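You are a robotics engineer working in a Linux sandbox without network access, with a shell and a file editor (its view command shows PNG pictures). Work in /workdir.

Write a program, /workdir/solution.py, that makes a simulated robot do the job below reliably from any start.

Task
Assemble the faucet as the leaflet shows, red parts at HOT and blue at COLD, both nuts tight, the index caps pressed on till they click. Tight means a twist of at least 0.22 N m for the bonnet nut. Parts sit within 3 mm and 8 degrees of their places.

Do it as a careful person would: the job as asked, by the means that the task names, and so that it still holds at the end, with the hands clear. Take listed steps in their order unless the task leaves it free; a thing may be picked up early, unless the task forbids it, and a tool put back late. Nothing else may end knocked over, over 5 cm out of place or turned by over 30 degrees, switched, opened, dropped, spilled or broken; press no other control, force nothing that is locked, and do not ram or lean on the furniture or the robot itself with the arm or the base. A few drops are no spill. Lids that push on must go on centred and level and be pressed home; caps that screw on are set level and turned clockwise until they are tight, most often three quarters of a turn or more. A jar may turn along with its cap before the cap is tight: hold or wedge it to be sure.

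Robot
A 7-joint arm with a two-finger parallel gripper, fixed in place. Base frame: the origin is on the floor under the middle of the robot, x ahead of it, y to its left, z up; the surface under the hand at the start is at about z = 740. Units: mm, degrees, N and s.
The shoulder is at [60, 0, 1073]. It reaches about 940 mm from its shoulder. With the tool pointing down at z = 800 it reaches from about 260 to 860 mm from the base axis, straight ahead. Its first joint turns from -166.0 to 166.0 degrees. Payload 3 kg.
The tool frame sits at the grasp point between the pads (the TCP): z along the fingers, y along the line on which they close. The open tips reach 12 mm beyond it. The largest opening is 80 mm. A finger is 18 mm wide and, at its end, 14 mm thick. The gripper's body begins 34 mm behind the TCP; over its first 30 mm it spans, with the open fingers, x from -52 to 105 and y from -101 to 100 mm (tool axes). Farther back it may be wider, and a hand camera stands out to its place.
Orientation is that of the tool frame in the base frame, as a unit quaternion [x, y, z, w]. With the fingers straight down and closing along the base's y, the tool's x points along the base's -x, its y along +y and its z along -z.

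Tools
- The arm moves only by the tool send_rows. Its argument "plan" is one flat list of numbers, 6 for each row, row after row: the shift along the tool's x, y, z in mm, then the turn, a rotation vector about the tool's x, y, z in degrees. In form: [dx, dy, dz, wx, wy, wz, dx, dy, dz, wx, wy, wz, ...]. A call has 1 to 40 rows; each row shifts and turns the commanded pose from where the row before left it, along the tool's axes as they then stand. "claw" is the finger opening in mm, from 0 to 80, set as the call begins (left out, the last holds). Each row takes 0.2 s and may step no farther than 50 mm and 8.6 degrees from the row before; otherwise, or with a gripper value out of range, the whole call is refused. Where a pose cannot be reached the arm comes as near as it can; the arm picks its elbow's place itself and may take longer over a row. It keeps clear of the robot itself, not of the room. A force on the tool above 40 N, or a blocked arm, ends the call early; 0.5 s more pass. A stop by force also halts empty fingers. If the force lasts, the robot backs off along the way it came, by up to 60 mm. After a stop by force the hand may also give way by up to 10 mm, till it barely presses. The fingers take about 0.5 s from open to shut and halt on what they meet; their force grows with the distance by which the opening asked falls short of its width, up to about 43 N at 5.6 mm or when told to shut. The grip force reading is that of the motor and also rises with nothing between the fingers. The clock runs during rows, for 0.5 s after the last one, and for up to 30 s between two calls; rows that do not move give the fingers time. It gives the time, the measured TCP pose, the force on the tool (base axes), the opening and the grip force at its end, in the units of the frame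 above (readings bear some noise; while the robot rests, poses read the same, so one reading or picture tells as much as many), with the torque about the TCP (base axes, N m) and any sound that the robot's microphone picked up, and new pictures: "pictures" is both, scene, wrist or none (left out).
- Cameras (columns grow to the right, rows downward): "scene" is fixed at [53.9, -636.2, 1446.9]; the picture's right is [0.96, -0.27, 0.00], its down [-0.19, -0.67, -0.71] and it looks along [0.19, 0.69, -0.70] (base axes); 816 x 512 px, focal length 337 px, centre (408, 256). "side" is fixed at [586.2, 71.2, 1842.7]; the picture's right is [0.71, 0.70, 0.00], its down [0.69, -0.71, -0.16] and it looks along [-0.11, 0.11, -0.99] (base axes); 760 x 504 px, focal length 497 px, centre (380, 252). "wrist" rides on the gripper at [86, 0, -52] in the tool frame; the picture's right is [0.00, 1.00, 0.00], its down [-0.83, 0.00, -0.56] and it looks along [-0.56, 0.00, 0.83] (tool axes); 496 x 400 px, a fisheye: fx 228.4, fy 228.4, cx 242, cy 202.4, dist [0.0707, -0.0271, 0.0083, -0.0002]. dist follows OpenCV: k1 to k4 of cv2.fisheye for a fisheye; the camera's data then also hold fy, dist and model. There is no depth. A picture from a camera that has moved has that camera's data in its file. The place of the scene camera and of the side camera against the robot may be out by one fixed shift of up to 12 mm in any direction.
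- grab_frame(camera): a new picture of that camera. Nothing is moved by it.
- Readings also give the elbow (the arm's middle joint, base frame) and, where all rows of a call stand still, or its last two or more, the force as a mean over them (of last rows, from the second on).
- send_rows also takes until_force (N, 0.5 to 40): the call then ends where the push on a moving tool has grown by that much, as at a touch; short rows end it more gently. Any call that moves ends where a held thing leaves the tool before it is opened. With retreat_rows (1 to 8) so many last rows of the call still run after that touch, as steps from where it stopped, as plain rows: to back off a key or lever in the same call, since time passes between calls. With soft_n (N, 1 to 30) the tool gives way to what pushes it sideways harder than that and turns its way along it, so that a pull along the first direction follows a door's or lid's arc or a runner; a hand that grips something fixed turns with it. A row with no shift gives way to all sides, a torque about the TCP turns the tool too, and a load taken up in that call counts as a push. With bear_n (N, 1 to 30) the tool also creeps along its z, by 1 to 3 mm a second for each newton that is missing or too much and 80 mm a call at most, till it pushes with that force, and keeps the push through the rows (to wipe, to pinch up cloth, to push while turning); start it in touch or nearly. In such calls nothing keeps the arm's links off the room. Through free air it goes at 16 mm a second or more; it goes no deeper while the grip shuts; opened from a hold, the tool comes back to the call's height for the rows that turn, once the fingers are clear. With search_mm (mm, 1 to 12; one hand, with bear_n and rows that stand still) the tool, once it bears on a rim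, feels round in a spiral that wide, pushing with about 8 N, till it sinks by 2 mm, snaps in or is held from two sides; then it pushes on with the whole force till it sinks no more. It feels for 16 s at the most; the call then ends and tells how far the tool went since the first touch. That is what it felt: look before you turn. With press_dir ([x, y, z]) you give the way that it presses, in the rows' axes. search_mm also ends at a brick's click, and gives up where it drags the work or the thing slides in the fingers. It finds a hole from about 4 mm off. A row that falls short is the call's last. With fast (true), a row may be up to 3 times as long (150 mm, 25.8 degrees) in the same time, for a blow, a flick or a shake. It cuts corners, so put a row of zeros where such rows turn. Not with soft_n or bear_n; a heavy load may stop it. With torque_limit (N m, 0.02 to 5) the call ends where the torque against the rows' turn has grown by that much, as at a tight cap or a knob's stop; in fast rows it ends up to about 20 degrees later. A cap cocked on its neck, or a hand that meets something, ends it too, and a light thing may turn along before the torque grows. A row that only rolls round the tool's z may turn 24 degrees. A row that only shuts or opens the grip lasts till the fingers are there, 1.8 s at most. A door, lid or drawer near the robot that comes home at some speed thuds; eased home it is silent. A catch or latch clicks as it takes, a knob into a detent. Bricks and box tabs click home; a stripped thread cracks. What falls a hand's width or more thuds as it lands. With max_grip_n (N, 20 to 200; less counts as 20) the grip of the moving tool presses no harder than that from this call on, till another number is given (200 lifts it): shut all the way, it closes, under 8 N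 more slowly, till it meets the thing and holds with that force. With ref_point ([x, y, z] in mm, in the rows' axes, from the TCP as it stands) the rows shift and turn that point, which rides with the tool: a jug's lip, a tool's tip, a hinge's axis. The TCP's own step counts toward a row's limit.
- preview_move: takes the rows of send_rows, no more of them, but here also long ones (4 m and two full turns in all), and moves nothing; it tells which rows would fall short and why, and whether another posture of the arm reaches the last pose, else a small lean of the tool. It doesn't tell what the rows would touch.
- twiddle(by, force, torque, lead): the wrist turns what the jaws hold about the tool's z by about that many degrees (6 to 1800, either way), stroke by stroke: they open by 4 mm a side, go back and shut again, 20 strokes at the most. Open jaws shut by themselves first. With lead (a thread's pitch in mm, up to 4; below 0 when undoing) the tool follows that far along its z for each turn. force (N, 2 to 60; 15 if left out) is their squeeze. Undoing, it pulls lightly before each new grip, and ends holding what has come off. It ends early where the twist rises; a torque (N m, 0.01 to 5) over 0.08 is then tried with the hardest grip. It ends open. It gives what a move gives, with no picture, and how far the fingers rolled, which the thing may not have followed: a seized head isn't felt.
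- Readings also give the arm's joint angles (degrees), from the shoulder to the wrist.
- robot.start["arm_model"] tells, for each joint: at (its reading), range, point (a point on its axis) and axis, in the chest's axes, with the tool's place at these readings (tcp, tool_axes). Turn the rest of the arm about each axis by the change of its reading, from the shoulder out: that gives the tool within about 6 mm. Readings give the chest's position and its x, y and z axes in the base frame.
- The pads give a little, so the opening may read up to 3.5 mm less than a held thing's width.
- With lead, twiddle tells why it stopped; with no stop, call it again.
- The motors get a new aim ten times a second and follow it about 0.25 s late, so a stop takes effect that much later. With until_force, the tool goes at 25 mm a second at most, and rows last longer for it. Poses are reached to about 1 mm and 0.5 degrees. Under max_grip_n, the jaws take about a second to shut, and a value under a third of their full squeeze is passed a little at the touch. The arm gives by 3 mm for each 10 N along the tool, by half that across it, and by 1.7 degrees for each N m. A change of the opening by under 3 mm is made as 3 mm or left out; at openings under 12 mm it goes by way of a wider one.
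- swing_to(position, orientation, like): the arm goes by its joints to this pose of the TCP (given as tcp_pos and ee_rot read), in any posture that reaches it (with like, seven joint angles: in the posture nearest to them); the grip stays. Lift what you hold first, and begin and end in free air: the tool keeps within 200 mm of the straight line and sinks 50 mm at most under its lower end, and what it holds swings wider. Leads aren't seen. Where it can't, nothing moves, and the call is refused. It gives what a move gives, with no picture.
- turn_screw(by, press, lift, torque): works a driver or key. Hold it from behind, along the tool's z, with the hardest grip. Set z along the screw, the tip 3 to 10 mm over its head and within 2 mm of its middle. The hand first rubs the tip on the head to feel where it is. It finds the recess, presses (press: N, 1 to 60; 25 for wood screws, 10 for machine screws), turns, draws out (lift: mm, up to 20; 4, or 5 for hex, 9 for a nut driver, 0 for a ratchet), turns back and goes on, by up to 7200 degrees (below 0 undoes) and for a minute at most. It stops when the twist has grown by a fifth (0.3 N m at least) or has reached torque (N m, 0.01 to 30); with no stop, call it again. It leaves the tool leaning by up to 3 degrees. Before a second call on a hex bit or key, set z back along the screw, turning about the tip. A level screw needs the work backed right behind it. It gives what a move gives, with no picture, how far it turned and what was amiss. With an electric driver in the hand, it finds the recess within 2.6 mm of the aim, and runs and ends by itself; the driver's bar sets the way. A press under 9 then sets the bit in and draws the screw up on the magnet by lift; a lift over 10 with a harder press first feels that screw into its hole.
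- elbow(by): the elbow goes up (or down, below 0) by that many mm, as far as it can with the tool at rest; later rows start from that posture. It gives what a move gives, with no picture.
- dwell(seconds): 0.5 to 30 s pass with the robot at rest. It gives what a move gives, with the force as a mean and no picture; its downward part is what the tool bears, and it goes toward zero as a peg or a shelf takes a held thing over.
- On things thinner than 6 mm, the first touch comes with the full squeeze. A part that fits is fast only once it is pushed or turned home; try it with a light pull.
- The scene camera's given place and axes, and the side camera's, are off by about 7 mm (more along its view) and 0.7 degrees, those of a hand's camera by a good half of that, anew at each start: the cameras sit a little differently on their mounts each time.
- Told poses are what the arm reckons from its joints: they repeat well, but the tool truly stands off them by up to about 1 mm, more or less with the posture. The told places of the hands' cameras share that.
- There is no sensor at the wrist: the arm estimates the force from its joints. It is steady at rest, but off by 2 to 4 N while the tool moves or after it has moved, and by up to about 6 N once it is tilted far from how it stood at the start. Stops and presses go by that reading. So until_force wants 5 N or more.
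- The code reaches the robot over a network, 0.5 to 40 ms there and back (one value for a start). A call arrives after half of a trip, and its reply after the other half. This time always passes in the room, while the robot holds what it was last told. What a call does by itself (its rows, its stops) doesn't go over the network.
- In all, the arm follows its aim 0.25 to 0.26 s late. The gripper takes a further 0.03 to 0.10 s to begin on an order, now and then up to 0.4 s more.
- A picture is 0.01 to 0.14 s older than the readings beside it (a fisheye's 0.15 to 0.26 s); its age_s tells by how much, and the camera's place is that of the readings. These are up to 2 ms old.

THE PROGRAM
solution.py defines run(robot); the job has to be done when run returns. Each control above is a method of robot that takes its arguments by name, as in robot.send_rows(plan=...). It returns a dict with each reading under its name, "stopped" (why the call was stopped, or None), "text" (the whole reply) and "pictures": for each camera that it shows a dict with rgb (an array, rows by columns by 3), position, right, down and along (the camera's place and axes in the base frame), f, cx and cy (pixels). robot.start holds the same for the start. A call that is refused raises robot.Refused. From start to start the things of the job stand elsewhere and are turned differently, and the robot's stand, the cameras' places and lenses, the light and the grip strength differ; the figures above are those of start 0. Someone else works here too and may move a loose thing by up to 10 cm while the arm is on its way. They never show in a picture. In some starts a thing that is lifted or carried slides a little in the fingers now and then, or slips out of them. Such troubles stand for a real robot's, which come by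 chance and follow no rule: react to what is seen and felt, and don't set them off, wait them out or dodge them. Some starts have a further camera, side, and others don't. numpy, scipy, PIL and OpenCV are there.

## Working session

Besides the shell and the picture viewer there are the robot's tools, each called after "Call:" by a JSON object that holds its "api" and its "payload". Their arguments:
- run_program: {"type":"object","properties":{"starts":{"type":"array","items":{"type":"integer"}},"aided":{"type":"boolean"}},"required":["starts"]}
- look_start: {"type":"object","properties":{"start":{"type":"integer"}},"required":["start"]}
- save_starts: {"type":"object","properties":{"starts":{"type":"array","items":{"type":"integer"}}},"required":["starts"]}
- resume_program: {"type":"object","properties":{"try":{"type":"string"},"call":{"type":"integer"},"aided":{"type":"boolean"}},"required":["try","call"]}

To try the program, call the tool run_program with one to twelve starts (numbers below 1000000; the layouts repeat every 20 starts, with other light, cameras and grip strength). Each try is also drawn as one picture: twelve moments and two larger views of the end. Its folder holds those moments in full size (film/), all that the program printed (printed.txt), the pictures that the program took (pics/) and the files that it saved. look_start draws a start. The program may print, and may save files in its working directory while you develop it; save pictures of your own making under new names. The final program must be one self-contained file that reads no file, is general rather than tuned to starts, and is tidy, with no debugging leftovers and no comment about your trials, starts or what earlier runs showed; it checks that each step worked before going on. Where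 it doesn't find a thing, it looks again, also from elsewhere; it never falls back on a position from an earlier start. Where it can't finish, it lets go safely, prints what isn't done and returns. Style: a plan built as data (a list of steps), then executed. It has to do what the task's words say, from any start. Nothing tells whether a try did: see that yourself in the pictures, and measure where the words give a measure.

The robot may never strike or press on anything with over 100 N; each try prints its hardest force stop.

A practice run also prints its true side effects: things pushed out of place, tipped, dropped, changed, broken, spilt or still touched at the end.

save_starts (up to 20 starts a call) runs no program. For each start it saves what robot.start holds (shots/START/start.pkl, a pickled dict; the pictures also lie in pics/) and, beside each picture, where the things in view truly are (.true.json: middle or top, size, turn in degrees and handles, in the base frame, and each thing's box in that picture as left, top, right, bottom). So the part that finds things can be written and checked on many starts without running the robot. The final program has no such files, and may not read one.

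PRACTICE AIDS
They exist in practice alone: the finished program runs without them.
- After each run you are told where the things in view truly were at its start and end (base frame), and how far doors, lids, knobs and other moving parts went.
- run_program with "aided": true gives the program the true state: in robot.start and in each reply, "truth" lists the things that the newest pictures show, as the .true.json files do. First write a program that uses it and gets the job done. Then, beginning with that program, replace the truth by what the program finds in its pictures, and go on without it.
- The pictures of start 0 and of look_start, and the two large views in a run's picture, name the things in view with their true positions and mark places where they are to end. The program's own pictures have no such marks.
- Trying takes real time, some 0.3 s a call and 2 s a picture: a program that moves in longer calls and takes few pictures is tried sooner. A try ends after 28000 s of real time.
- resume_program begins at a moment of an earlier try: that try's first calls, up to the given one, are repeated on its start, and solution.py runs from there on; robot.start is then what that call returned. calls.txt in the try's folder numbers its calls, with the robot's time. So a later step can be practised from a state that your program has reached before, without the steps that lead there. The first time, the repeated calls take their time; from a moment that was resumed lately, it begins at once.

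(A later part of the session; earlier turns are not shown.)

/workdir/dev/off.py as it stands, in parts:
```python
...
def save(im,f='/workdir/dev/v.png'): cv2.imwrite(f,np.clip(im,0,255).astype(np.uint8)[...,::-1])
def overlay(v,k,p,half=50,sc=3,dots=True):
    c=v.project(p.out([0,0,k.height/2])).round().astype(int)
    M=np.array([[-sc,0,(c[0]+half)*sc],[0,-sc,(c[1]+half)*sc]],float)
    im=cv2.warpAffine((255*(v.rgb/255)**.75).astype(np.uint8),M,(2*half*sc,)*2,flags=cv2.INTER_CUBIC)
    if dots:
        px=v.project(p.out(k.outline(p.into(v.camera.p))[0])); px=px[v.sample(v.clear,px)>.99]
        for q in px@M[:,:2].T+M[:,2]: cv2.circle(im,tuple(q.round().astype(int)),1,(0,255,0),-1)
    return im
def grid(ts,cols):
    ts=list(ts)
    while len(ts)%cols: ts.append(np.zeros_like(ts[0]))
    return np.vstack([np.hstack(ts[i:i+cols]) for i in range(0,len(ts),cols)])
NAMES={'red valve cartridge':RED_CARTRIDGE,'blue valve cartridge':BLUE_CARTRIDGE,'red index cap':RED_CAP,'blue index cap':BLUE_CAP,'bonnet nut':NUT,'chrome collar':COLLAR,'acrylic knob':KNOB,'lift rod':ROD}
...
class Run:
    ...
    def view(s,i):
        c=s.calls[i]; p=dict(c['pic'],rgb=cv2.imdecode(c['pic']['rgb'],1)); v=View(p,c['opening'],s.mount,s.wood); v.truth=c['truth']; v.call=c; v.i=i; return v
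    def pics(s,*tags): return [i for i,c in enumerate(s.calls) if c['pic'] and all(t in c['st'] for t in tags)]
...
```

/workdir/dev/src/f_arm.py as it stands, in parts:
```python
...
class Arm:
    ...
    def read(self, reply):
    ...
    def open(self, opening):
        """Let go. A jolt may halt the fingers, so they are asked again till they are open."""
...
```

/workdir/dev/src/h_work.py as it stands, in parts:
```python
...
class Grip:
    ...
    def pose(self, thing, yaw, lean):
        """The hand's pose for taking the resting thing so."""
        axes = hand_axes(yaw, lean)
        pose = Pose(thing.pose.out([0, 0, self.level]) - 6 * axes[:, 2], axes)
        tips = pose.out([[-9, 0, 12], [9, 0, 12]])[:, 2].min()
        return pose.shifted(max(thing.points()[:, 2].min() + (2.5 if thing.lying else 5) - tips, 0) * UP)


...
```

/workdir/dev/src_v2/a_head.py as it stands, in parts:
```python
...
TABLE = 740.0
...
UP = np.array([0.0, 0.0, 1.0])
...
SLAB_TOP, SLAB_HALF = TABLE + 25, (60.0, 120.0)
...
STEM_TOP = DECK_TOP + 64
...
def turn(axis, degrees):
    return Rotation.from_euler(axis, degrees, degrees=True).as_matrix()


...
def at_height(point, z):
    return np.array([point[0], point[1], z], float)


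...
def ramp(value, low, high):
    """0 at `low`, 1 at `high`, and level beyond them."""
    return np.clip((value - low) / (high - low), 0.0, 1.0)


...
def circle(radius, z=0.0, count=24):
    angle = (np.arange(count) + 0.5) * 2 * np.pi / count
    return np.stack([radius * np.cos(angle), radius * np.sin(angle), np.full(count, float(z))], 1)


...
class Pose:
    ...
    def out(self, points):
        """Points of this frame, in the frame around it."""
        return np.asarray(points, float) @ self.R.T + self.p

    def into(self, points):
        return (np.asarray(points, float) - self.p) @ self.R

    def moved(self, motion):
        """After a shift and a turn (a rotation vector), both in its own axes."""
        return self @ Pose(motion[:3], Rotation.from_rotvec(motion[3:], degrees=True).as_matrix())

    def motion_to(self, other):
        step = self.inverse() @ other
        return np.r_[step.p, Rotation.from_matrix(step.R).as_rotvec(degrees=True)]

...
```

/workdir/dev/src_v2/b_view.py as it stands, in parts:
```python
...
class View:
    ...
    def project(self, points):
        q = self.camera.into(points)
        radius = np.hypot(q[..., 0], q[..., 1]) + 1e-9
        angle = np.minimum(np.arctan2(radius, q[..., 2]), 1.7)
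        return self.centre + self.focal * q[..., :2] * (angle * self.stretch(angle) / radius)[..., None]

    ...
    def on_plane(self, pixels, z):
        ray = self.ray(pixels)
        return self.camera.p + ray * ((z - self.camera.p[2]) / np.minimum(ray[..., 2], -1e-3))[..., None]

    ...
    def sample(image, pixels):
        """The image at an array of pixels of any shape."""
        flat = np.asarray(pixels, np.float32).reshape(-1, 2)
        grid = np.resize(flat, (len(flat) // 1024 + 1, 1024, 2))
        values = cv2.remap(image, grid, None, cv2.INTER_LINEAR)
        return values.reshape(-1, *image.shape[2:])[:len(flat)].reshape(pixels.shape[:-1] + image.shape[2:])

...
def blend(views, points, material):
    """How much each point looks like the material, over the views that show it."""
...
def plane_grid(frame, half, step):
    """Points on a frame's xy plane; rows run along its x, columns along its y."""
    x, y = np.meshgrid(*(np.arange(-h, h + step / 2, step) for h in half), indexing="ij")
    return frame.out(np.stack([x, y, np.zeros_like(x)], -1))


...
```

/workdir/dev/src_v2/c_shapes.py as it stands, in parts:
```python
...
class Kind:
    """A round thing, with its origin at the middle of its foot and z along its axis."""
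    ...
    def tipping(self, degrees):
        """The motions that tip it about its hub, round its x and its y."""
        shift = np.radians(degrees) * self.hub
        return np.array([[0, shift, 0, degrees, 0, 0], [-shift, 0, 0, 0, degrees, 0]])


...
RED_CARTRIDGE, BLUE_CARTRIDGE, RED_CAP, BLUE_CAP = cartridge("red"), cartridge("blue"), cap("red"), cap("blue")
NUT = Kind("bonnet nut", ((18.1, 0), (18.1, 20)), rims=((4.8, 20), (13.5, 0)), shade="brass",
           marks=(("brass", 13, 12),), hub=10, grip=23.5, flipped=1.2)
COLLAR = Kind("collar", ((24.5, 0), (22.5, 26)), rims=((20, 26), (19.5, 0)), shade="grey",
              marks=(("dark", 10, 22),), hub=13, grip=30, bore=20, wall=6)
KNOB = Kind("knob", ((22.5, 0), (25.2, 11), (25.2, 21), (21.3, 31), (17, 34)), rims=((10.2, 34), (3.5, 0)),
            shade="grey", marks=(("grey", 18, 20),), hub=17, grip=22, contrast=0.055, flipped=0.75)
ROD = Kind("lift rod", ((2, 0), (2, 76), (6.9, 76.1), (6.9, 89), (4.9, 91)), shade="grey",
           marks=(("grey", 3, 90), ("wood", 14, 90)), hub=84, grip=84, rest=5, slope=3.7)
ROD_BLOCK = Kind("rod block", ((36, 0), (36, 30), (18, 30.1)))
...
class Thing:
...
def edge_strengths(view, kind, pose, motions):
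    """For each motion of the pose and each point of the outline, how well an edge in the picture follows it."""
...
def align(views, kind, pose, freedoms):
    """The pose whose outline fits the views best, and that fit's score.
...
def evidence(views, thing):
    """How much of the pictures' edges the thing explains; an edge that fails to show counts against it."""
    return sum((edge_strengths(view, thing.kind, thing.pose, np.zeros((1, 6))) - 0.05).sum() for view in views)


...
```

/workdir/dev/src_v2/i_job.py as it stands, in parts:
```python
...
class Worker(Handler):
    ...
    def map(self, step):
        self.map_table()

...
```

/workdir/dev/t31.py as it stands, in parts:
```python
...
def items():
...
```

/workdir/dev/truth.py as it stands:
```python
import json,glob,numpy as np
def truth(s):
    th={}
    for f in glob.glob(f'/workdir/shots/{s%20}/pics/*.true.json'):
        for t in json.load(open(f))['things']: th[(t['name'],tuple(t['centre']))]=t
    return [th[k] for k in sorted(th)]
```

```bash
cd /workdir/dev; cat > t50.py <<'E'
from off import *
for n in sorted([x for a in sys.argv[1:] for x in glob.glob('/workdir/runs/%s_*'%a)]):
    r=Run(n); L=open(n+'/log.txt').read().split('\n'); tz={int(l.split()[0]):float(l.split('Tz ')[1].split()[0]) for l in L if 'Tz ' in l}
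    def nut(c): return min([t for t in c['truth'] if t['name']=='bonnet nut'],key=lambda t:np.linalg.norm((t['centre']-c['p'])[:2]))
    tot=None
    for i,c in enumerate(r.calls):
        if 'insert' in c['st'] and c['held'] and c['held'][0]=='bonnet nut': last=nut(c)['yaw']; tot=0; T=[]; A=[]; g=''
        elif tot is not None and 'tighten' in c['st']:
            y=nut(c)['yaw']; tot+=(last-y+60)%360-60; last=y
            if 'roll' in c['st']: T.append(tz[i]); A.append(tot); g=[l for l in L if l.startswith('%d '%i)][0].split(' o ')[1].split()[0]
        elif tot:
            if int(g.split('/')[1])<=24:
                print(n[-3:],g,'tot %.0f'%tot,' '.join('%d:%.0f'%(a-1000,100*(t-np.mean(T[:6]))) for a,t in list(zip(A,T))[-16:]))
            tot=None
E
python t50.py 031 035 037 038 044
```

```text
131 35.0/22 tot 1094 52:-3 52:-2 52:9 52:11 57:12 61:8 67:11 72:25 76:32 81:27 86:33 91:37 91:23 91:18 91:17 94:41
131 35.3/24 tot 1095 55:4 60:-12 65:5 70:-1 75:-5 80:-9 85:7 89:4 93:33 95:32 95:35 95:11 95:11 95:10 95:13 95:50
132 35.6/22 tot 1096 59:2 64:4 68:9 74:17 78:12 83:12 88:1 92:34 95:36 96:17 96:10 96:8 96:-2 96:-11 96:23 96:30
132 35.3/20 tot 1095 52:4 58:-7 63:-5 68:3 73:-7 78:-5 82:-1 87:10 91:34 94:28 95:27 95:19 95:15 95:-6 95:2 95:26
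134 35.3/20 tot 1096 71:6 76:7 81:12 86:20 89:5 89:11 89:4 89:13 93:32 95:25 96:19 96:28 96:23 96:-8 96:-13 96:32
134 35.7/22 tot 1097 96:2 96:-12 96:10 96:20 96:16 96:8 96:-12 96:-26 96:28 97:30 97:16 97:8 97:-6 97:-10 97:32 97:36
135 35.2/21 tot 1096 65:-14 70:4 75:-14 80:1 85:0 88:7 88:8 88:-16 92:33 95:30 95:27 96:22 96:16 96:8 96:-17 96:33
135 35.8/22 tot 1096 77:-2 82:-0 87:24 91:12 91:15 92:4 92:-3 92:1 95:38 95:18 95:34 95:15 95:-6 95:-12 95:24 96:34
136 35.2/24 tot 1098 71:-10 75:-6 80:-1 85:18 90:21 90:14 90:6 90:18 95:36 98:54 98:34 98:15 98:12 98:12 98:2 98:48
137 35.4/24 tot 1097 76:7 81:-5 85:14 90:17 93:22 93:12 93:11 93:-6 94:57 97:37 97:41 97:7 97:16 97:9 97:-13 97:46
138 35.5/24 tot 1096 92:-2 91:-0 94:20 95:2 96:13 96:10 96:11 96:-3 96:13 96:21 96:30 96:18 96:19 96:5 96:-14 96:36
139 35.9/23 tot 1098 52:8 58:2 62:-2 67:-8 73:-13 78:-1 82:-2 87:16 92:27 93:27 93:22 93:14 93:2 94:49 98:36 98:33
139 35.2/23 tot 1098 57:-6 62:9 67:-2 72:2 76:-0 81:2 86:4 90:20 94:30 98:43 98:45 98:22 98:11 98:11 98:2 98:42
142 35.6/23 tot 1099 81:9 86:13 90:17 94:31 98:46 98:36 98:37 98:27 98:28 98:-3 98:38 98:38 99:37 99:24 99:8 99:5
142 35.9/23 tot 1098 76:8 81:14 86:24 91:35 95:60 97:61 97:45 97:35 97:20 97:8 97:12 98:55 98:36 98:22 98:24 98:16
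143 35.2/22 tot 1098 83:-11 88:-9 92:12 96:46 97:40 97:12 97:12 97:4 97:-22 97:10 97:39 98:17 98:29 98:27 98:15 98:-17
143 35.4/22 tot 1098 80:14 86:-11 90:22 95:42 97:44 97:28 97:38 97:24 97:-2 97:-7 97:26 97:33 97:11 98:9 98:18 98:14
151 35.5/20 tot 1100 91:9 91:-6 91:14 96:28 99:32 99:21 99:12 99:12 99:7 99:4 99:24 99:26 100:21 100:31 100:6 100:-5
151 35.8/20 tot 1098 78:-7 83:-4 88:8 92:28 96:41 97:33 98:29 98:17 98:27 98:14 98:7 98:19 98:25 98:21 98:3 98:10
185 35.6/22 tot 1097 77:3 82:17 87:14 91:28 95:33 95:32 95:27 96:25 96:9 96:3 96:22 97:25 97:32 97:17 97:12 97:1
185 35.3/22 tot 1096 79:6 84:8 89:22 93:40 95:42 95:42 95:15 95:22 95:15 95:-1 95:32 96:28 96:16 96:8 96:6 96:-5
204 35.3/24 tot 1099 90:-5 92:4 96:35 98:24 98:31 98:20 99:14 99:1 99:-20 99:26 99:21 99:13 99:16 99:-5 99:-6 99:38
204 35.1/24 tot 1096 90:17 90:20 90:23 93:46 96:35 96:42 96:29 96:22 96:15 96:1 96:58 96:33 96:32 96:21 96:17 96:-4
206 35.6/23 tot 1097 77:2 82:18 87:24 92:27 95:43 96:21 96:23 96:13 96:3 96:-5 96:36 96:20 96:16 97:9 97:1 97:-9
206 35.2/23 tot 1096 75:7 80:6 85:17 90:33 93:30 93:25 93:18 93:13 93:14 93:48 95:55 96:37 96:25 96:19 96:10 96:-5
209 35.4/24 tot 1099 80:4 86:1 90:20 95:43 98:54 98:18 98:24 98:12 99:5 99:1 99:40 99:37 99:36 99:30 99:31 99:4
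209 35.1/23 tot 1099 78:16 83:-10 88:19 93:37 96:44 96:29 97:36 97:18 97:5 97:50 99:55 99:19 99:32 99:27 99:11 99:18
```

```bash
cd /workdir/dev; cat > t51.py <<'E'
from off import *
for n in sorted([x for a in sys.argv[1:] for x in glob.glob('/workdir/runs/%s_*'%a)]):
    try: r=Run(n)
    except Exception as e: continue
    if r.frame is None: continue
    for i,c in enumerate(r.calls):
        if c['held'] and (any('left the tool' in t for t in c['text']) ):
            j=i
            while j>0 and r.calls[j]['held']: j-=1
            g=r.calls[j]
            nm=[k for k,v in NAMES.items() if v.name==c['held'][0]][0]
            land=None
            for d in r.calls[i+1:i+5]:
                ts=[t for t in d['truth'] or [] if t['name']==nm]
                if d['pic'] and ts: t=min(ts,key=lambda t:np.linalg.norm((t['centre']-c['p'])[:2])); land=(r.frame.into(t['centre']).round(),t['tilt']); break
            print(n[-12:],i,c['held'][0],c['st'][-3:],'dt %.1f'%(c['t']-g['t']),'from',r.frame.into(g['p']).round(),'at',r.frame.into(c['p']).round(),'land',land)
E
python t51.py 025 027 031 035 037 038 044 | cut -c1-230
```

```text
/025_start87 252 blue cap ['pick', 'fetch', 'fit'] dt 1.9 from [-141. -194.   -7.] at [-141. -194.   39.] land (array([-141., -193.,  -18.]), 0)
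/025_start96 71 bonnet nut ['pick', 'fetch', 'fit'] dt 1.8 from [-94. 192.  -2.] at [-94. 192.  43.] land (array([-93., 192., -15.]), 0)
/025_start97 68 bonnet nut ['pick', 'fetch', 'fit'] dt 2.3 from [ 50. 227.  -2.] at [ 49. 228.  43.] land (array([ 66., 237., -15.]), 0)
/025_start97 253 knob ['pick', 'fetch', 'fit'] dt 2.2 from [  51. -309.   -4.] at [  50. -309.   42.] land (array([  19., -313.,   -8.]), 0)
027_start120 45 blue cartridge ['pick', 'fetch', 'fit'] dt -1.3 from [-124.  -16.   70.] at [-124.  -16.   70.] land (array([-152.,   24.,  -15.]), 90)
027_start120 258 knob ['look_from', 'insert', 'fit'] dt -1.5 from [  71. -258.  120.] at [  71. -258.  120.] land (array([ 154., -253.,   -8.]), 180)
031_start133 43 blue cartridge ['look_from', 'insert', 'fit'] dt -1.3 from [65. 60. 91.] at [65. 60. 91.] land (array([101., 108.,  -6.]), 71)
031_start134 306 lift rod ['pick', 'fetch', 'fit'] dt -1.3 from [  12. -332.  109.] at [  12. -332.  109.] land (array([   8., -332.,   25.]), 0)
031_start135 122 bonnet nut ['look_from', 'insert', 'fit'] dt -1.3 from [-141.  202.   91.] at [-141.  202.   91.] land (array([-126.,  205.,  -15.]), 0)
031_start135 134 bonnet nut ['look_from', 'insert', 'fit'] dt -1.5 from [-52.  54. 111.] at [-52.  54. 111.] land (array([-0., 51., 40.]), 0)
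031_start137 237 collar ['look_from', 'insert', 'fit'] dt -1.6 from [-68.  36. 113.] at [-68.  36. 113.] land (array([-107.,   86.,  -12.]), 0)
031_start138 52 blue cartridge ['pick', 'fetch', 'fit'] dt -1.3 from [-90. 301.  70.] at [-90. 301.  70.] land (array([-131.,  310.,  -15.]), 90)
031_start138 94 bonnet nut ['pick', 'fetch', 'fit'] dt -1.3 from [-124.  148.   44.] at [-124.  148.   44.] land (array([-120.,  149.,  -15.]), 0)
031_start138 260 collar ['look_from', 'insert', 'fit'] dt -1.5 from [-45. 206. 122.] at [-45. 206. 122.] land (array([-51., 222., -12.]), 0)
035_start148 41 blue cartridge ['pick', 'fetch', 'fit'] dt -1.3 from [ 40. 207.  71.] at [ 40. 207.  71.] land (array([ 40., 207.,   7.]), 0)
035_start148 288 blue cap ['look_from', 'insert', 'fit'] dt -1.3 from [-31. -69. 114.] at [-31. -69. 114.] land (array([-85., -65., -18.]), 0)
037_start152 63 bonnet nut ['look_from', 'insert', 'fit'] dt -1.3 from [-14. 162. 110.] at [-14. 162. 110.] land (array([  5., 264., -15.]), 180)
037_start157 230 collar ['pick', 'fetch', 'fit'] dt -1.5 from [-191.   87.   50.] at [-191.   87.   50.] land (array([-190.,   87.,  -12.]), 0)
037_start158 137 bonnet nut ['look_from', 'insert', 'fit'] dt -1.3 from [-17. 117. 122.] at [-17. 117. 122.] land (array([-0., 50., 40.]), 0)
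037_start159 55 bonnet nut ['pick', 'fetch', 'fit'] dt -1.4 from [ 53. 205.  44.] at [ 53. 205.  44.] land (array([ 58., 206., -15.]), 0)
037_start163 239 collar ['pick', 'fetch', 'fit'] dt -1.5 from [-31. 159.  50.] at [-31. 159.  50.] land (array([-19., 160., -10.]), 5)
037_start172 135 bonnet nut ['look_from', 'insert', 'fit'] dt -1.4 from [ 13.  86. 123.] at [ 13.  86. 123.] land (array([-1., 50., 40.]), 0)
037_start172 172 bonnet nut ['pick', 'fetch', 'fit'] dt -1.3 from [-149.  163.   42.] at [-149.  163.   42.] land (array([-156.,  191.,  -15.]), 180)
037_start172 210 bonnet nut ['set_down', 'fetch', 'fit'] dt -1.5 from [-131.  186.   91.] at [-131.  186.   91.] land (array([-150.,  188.,  -15.]), 180)
037_start172 240 bonnet nut ['pick', 'fetch', 'fit'] dt -1.3 from [-172.  161.   42.] at [-172.  161.   42.] land None
044_start211 29 red cartridge ['pick', 'fetch', 'fit'] dt -1.4 from [-204.  373.   70.] at [-204.  373.   70.] land (array([-173.,  399.,  -15.]), 90)
044_start211 250 collar ['pick', 'fetch', 'fit'] dt -1.5 from [-153.  119.   49.] at [-153.  119.   49.] land (array([-154.,  121.,  -12.]), 0)
```

```bash
cd /workdir/dev; cat > t52.py <<'E'
from off import *
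CASES={'180':'039','181':'040','186':'041','188':'042','191':'043'}
FALL={'180':(COLLAR,(-36,115,13)),'181':(NUT,(-2,55,74)),'186':(NUT,(12,17,38)),'188':(COLLAR,(-86,22,-2)),'191':(BLUE_CAP,(-40,-49,7))}
def case(s):
    a=Run('038_start'+s); b=Run(CASES[s]+'_start'+s)
    ref=[a.view(i) for i in [i for i in a.pics('map_table') if 'survey' not in a.calls[i]['st']][-8:]]
    new=[b.view(i) for i in b.pics()][-8:]
    T={}
    for v in new:
        for t in v.truth:
            if t['name'] in NAMES or t['name']=='rod block':
                if not any(k[0]==t['name'] and np.linalg.norm(np.array(k[1:])-t['centre'])<6 for k in T): T[(t['name'],*t['centre'])]=t
    kind,at=FALL[s]; known=[]; true=None
    for t in T.values():
        k=NAMES.get(t['name'],ROD_BLOCK)
        if k is kind and np.linalg.norm(a.frame.into(t['centre'])-at)<14: true=t; continue
        known.append(Thing(k,Pose(np.array(t['centre'])-k.height/2*UP)))
    return a,ref,new,known,kind,true
if __name__=='__main__':
    rows=[]
    for s in CASES:
        a,ref,new,known,kind,true=case(s); print(s,len(known),true and (a.frame.into(true['centre']),true['tilt']),[np.round(r.camera.motion_to(n.camera),1).tolist() for r,n in zip(ref,new)][3:6])
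        p=Pose(np.array(true['centre'])-kind.height/2*UP)
        rows+=[overlay(v,kind,p,half=48,sc=2,dots=False) for v in new]
    save(grid(rows,8))
E
python t52.py
```

```text
180 11 (array([-35.69, 114.53,  13.  ]), 180) [[0.5, 0.4, -0.6, 0.0, -0.1, 0.0], [0.0, -0.8, -0.2, -0.3, 0.1, -0.2], [0.1, -0.4, -0.4, -0.1, -0.2, 0.2]]
181 11 (array([-1.79, 55.35, 74.  ]), 57) [[0.2, -0.4, -0.5, 0.0, -0.1, 0.1], [-0.1, 0.2, -0.5, 0.1, 0.2, -0.0], [-0.0, 1.3, -0.6, 0.2, -0.0, -0.2]]
186 11 (array([11.82, 16.81, 38.  ]), 22) [[-0.1, 0.0, 0.4, -0.1, 0.2, 0.1], [-0.6, 0.2, 0.9, 0.3, -0.1, -0.1], [-0.1, -0.3, 0.1, 0.1, -0.1, 0.1]]
188 11 (array([-86.05,  22.15,  -2.  ]), 90) [[0.7, 0.7, -0.1, 0.2, 0.1, -0.1], [-0.5, 0.2, 0.1, 0.0, -0.0, 0.1], [-0.2, -0.1, -0.1, -0.0, 0.0, 0.1]]
191 11 (array([-40.1 , -49.48,   7.  ]), 0) [[-0.2, -0.1, -0.3, 0.2, -0.0, -0.1], [0.2, 0.2, 0.4, 0.0, -0.0, 0.0], [-0.0, 0.2, 0.2, -0.1, -0.0, 0.0]]
```

View /workdir/dev/v.png

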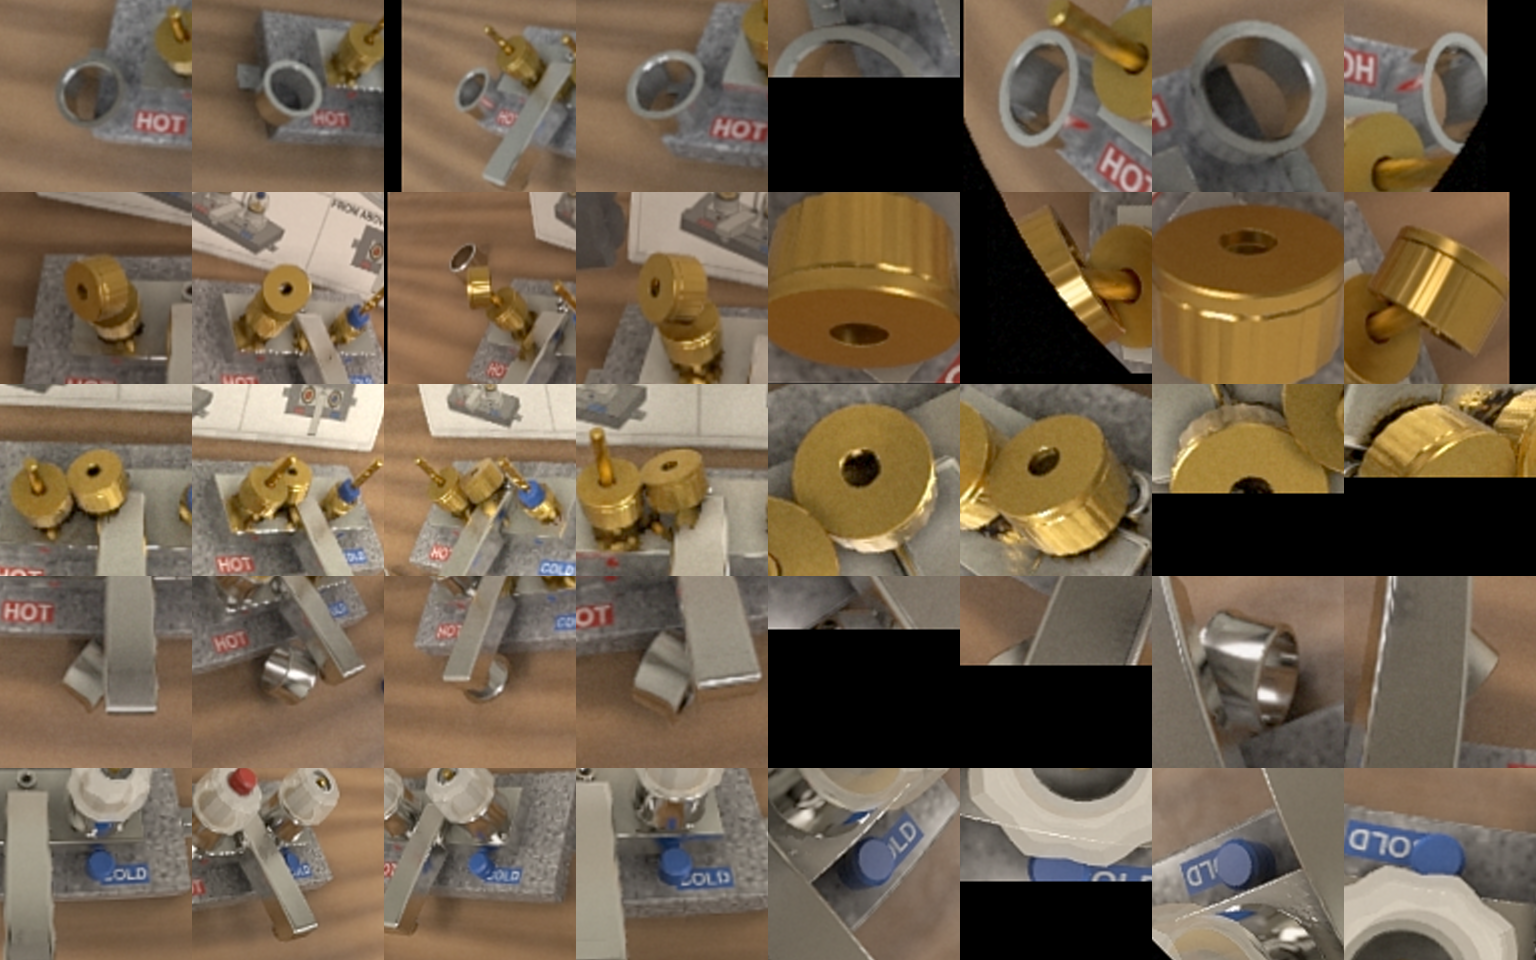

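```bash
cd /workdir/dev; cat > t53.py <<'E'
from t52 import *
from scipy.ndimage import gaussian_filter
def compare(view,before,known):
    pixels=np.stack(np.meshgrid(*map(np.arange,view.clear.shape[::-1])),-1)
    then=before.project(view.on_plane(pixels,SLAB_TOP))
    clear=view.clear*(before.sample(before.clear,then)>.99)
    change=view.colour-before.sample(before.colour,then)
    change-=np.median(change[clear>0],0)
    for thing in known:
        for low,high in zip(thing.kind.profile,thing.kind.profile[1:]):
            pts=thing.pose.out(np.vstack([circle(r+2,z) for r,z in (low,high)]))
            cv2.fillConvexPoly(clear,cv2.convexHull(view.project(pts).astype(np.int32)),0)
    return cv2.GaussianBlur(ramp(np.linalg.norm(change,axis=2),.1,.25).astype(np.float32),(0,0),1),clear.astype(np.float32)
def vote(new,ref,known,kind,frame):
    step=4
    g=plane_grid(Pose(at_height(frame.p,0),frame.R),(140,190),step)[:,:,None]+np.arange(TABLE,STEM_TOP+20,step)[:,None]*UP
    tot=0;cnt=1.5; ims=[]
    for v,b in zip(new,ref):
        n,c=compare(v,b,known); n=n*v.shades[kind.shade]*c; px=v.project(g); tot=tot+v.sample(n,px); cnt=cnt+v.sample(c,px); ims.append(np.dstack([n,n,np.maximum(n,.3*(1-c))])*255)
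    sc=gaussian_filter(tot/cnt,kind.radius/2/step)
    i=np.unravel_index(np.argmax(sc),sc.shape); far=np.linalg.norm(g-g[i],axis=-1)>45
    j=np.unravel_index(np.argmax(sc*far),sc.shape)
    return g[i],sc[i],g[j],sc[j],ims
if __name__=='__main__':
    rows=[]
    for s in CASES:
        a,ref,new,known,kind,true=case(s)
        p,sc,q,s2,ims=vote(new,ref,known,kind,a.frame)
        print(s,kind.name,'err',(p-true['centre'])@a.frame.R,'%.2f'%sc,'2nd',a.frame.into(q),'%.2f'%s2)
        for k in (RED_CARTRIDGE,BLUE_CAP,NUT,COLLAR,KNOB,ROD):
            p,sc,*_=vote(new,ref,known+[Thing(Kind('l',((kind.radius+3,0),(kind.radius+3,2*kind.radius+6))),Pose(true['centre']-(kind.radius+3)*UP))],k,a.frame); print('   none',k.name,a.frame.into(p).round(),'%.2f'%sc)
        rows+=[cv2.resize(im[::-1,::-1],None,fx=.4,fy=.4,interpolation=cv2.INTER_AREA) for im in ims]
    save(grid(rows,8))
E
python t53.py
```

```text
180 collar err [ 11.69  -8.53 -14.  ] 0.56 2nd [-32.  86.  39.] 0.41
   none red cartridge [-44.  82.  -1.] 0.03
   none blue cap [-40. -78. -13.] 0.00
   none bonnet nut [ 0. 50. -1.] 0.25
   none collar [  4. 110. -25.] 0.26
   none knob [  4. 110. -25.] 0.25
   none lift rod [ -0. 102.  -1.] 0.60
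181 bonnet nut err [ 5.79 10.65 -3.  ] 0.39 2nd [ 0. 50. -1.] 0.34
   none red cartridge [-48.  58.   3.] 0.07
   none blue cap [-48. -78. -25.] 0.06
   none bonnet nut [ 0. 50. -1.] 0.34
   none collar [ 48. 110. -25.] 0.25
   none knob [ 48. 110. -25.] 0.25
   none lift rod [36. 78. 19.] 0.54
186 bonnet nut err [  0.18   1.19 -11.  ] 0.68 2nd [12. 46. -9.] 0.49
   none red cartridge [-52.  74. -25.] 0.02
   none blue cap [-44. -78.  -5.] 0.01
   none bonnet nut [-4. 54.  3.] 0.24
   none collar [ 52.  30. -25.] 0.24
   none knob [ 52.  30. -25.] 0.24
   none lift rod [52. 18. -5.] 0.48
188 collar err [ 2.05 -0.15  5.  ] 0.34 2nd [-92.  30.  47.] 0.17
   none red cartridge [-36.  58. -25.] 0.01
   none blue cap [-48. -58. -13.] 0.00
   none bonnet nut [ -0. -50.  -1.] 0.25
   none collar [ -8.  38. -13.] 0.16
   none knob [ -8.  38. -13.] 0.15
   none lift rod [-16.  34.   7.] 0.41
191 blue cap err [ 0.1  -0.52  4.  ] 0.53 2nd [-12. -58. -25.] 0.19
   none red cartridge [-48.  58.  -5.] 0.02
   none blue cap [-44. -66. -17.] 0.04
   none bonnet nut [124.  78.  91.] 0.00
   none collar [ -4. -42. -21.] 0.28
   none knob [ -4. -42. -25.] 0.27
   none lift rod [48. 38.  3.] 0.57
```

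View /workdir/dev/v.png

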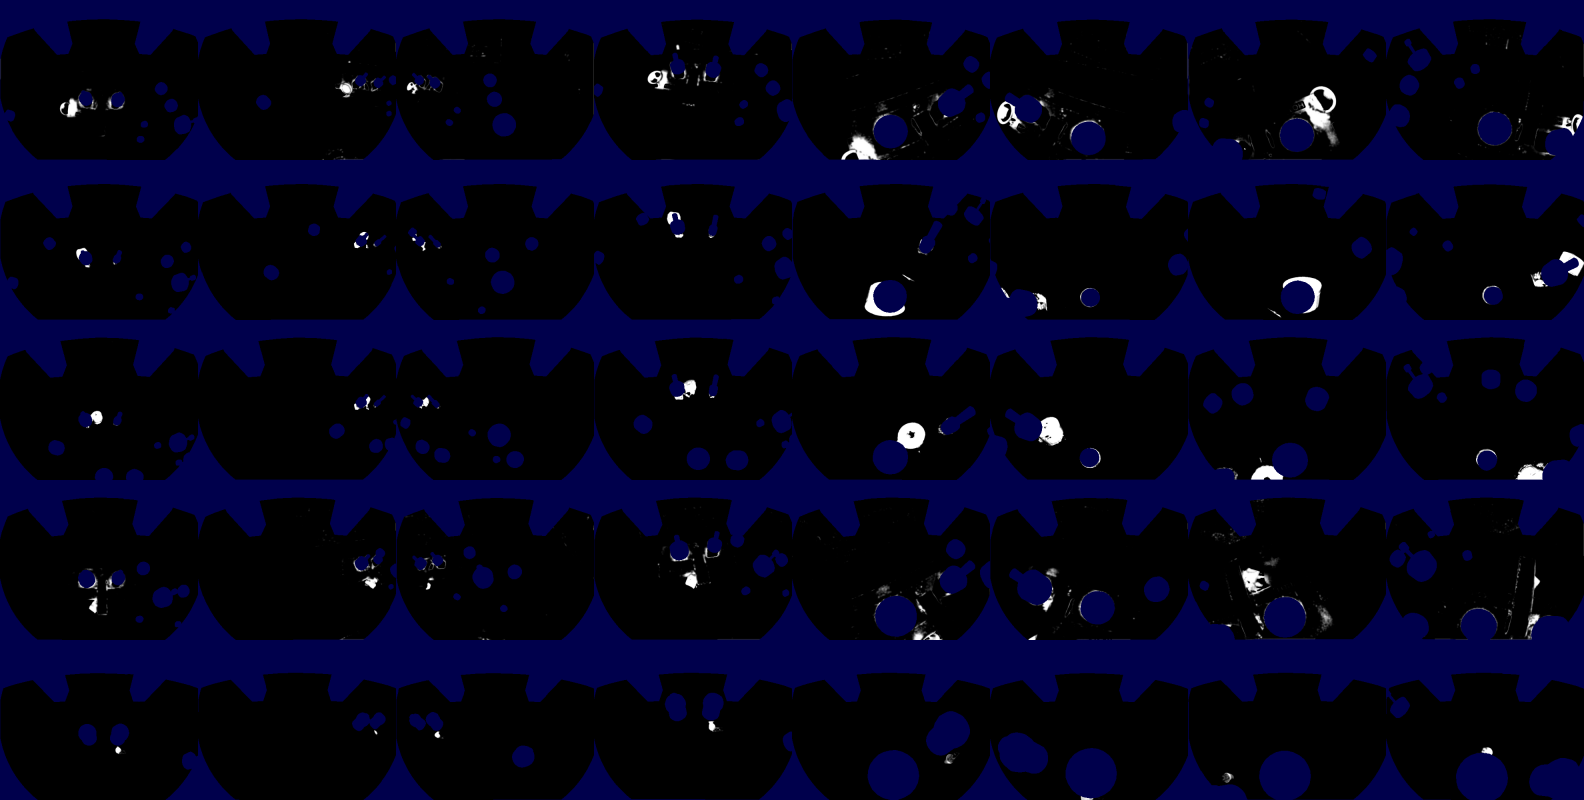

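```bash
cd /workdir/dev; cat > t54.py <<'E'
from t52 import *
from scipy.ndimage import gaussian_filter
import time
def keep_new(view,before,known):
    pixels=np.stack(np.meshgrid(*map(np.arange,view.clear.shape[::-1])),-1)
    then=before.project(view.on_plane(pixels,SLAB_TOP))
    view.clear*=before.sample(before.clear,then)>.99
    change=view.colour-before.sample(before.colour,then)
    new=ramp(np.linalg.norm(change-np.median(change[view.clear>0],0),axis=2),.1,.25).astype(np.float32)
    for thing in known:
        for rings in zip(thing.kind.profile,thing.kind.profile[1:]):
            pts=thing.pose.out(np.vstack([circle(r+2,z) for r,z in rings]))
            cv2.fillConvexPoly(new,cv2.convexHull(view.project(pts).astype(np.int32)),0)
    view.shades={k:s*new for k,s in view.shades.items()}
    view.edges*=cv2.GaussianBlur(cv2.dilate(new,np.ones((3,3))),(0,0),1)[...,None]**4
def vote(views,kind,frame):
    step=4
    g=plane_grid(Pose(at_height(frame.p,0),frame.R),(140,190),step)[:,:,None]+np.arange(TABLE,STEM_TOP+20,step)[:,None]*UP
    sc=gaussian_filter(blend(views,g,kind.shade),kind.radius/2/step)
    i=np.unravel_index(np.argmax(sc),sc.shape)
    return g[i],sc[i]
def anyway(views,kind,hub):
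    rated=[]
    for tilt in range(0,181,20):
        for yaw in np.linspace(0,360,max(1,round(18*np.sin(np.radians(tilt)))),endpoint=False):
            axes=turn('z',yaw)@turn('y',tilt); pose=Pose(hub-kind.hub*axes[:,2],axes)
            m=np.array(list(product(np.linspace(-1,1,11),repeat=3)))@np.c_[axes*15,np.zeros((3,3))]
            s=np.mean([edge_strengths(v,kind,pose,m).mean(1) for v in views],0); rated.append((s.max(),pose.moved(m[s.argmax()])))
    rated.sort(key=lambda a:-a[0]); out=[]
    for s,pose in rated[:8]:
        for _ in range(2):
            pose,s=align(views,kind,pose,kind.tipping(12)); pose,s=align(views,kind,pose,np.eye(6)[:3]*3)
        out.append((s,Thing(kind,pose)))
    return sorted(out,key=lambda a:-a[0])
if __name__=='__main__':
    rows=[]
    for s in CASES:
        a,ref,new,known,kind,true=case(s); t0=time.time()
        for v,b in zip(new,ref): keep_new(v,b,known)
        p,sc=vote(new,kind,a.frame); t1=time.time()
        print(s,kind.name,'tilt',true['tilt'],'err',(p-true['centre'])@a.frame.R,'%.2f'%sc)
        out=anyway(new,kind,p); print('  t',t1-t0,time.time()-t1)
        for sc,t in out[:4]: print('   %.3f ev %.0f'%(sc,evidence(new,t)),(t.pose.out([0,0,kind.height/2])-true['centre'])@a.frame.R,'%.0f'%t.pose.tilt)
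        rows+=[overlay(v,kind,out[0][1].pose,half=48,sc=2) for v in new]
    save(grid(rows,8))
E
python t54.py
```

```text
180 collar tilt 180 err [  3.69 -12.53  -2.  ] 0.60
  t 0.45938730239868164 33.038660526275635
   0.182 ev 201 [ 0.32  0.45 -0.87] 180
   0.169 ev 184 [-0.55 -0.21 -1.23] 175
   0.161 ev 173 [-0.53 -0.84 -1.71] 174
   0.146 ev 147 [1.86 1.3  0.12] 172
181 bonnet nut tilt 57 err [ 5.79 10.65 -3.  ] 0.34
  t 0.4179086685180664 19.356595516204834
   0.146 ev 95 [ 0.41  0.21 -0.51] 58
   0.145 ev 95 [ 0.39  0.15 -0.55] 57
   0.144 ev 94 [ 0.38  0.17 -0.43] 57
   0.124 ev 81 [ 0.2   0.29 -0.68] 123
186 bonnet nut tilt 22 err [ 0.18 -2.81 -7.  ] 0.74
  t 0.4392836093902588 19.077815771102905
   0.187 ev 118 [-0.23 -1.4  -0.6 ] 26
   0.181 ev 114 [-0.27 -0.82 -0.39] 22
   0.180 ev 113 [-0.1  -1.18 -0.27] 21
   0.136 ev 90 [-0.03 -0.95 -0.6 ] 157
188 collar tilt 90 err [ 2.05 -0.15  5.  ] 0.42
  t 0.45500946044921875 26.80058979988098
   0.058 ev 9 [ -4.28  -1.12 -11.12] 58
   0.055 ev 6 [ 5.28 -2.38  8.  ] 81
   0.054 ev 3 [-1.91  4.02  1.78] 99
   0.051 ev 4 [ -4.27  -1.96 -11.42] 123
191 blue cap tilt 0 err [-3.9  -0.52  4.  ] 0.60
  t 0.4022519588470459 12.777696132659912
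   0.128 ev 58 [-0.96 -0.58 -0.4 ] 6
   0.128 ev 58 [-0.81 -0.88 -0.25] 2
   0.128 ev 57 [-0.94 -0.66 -0.27] 4
   0.128 ev 58 [-0.79 -0.97 -0.31] 2
```

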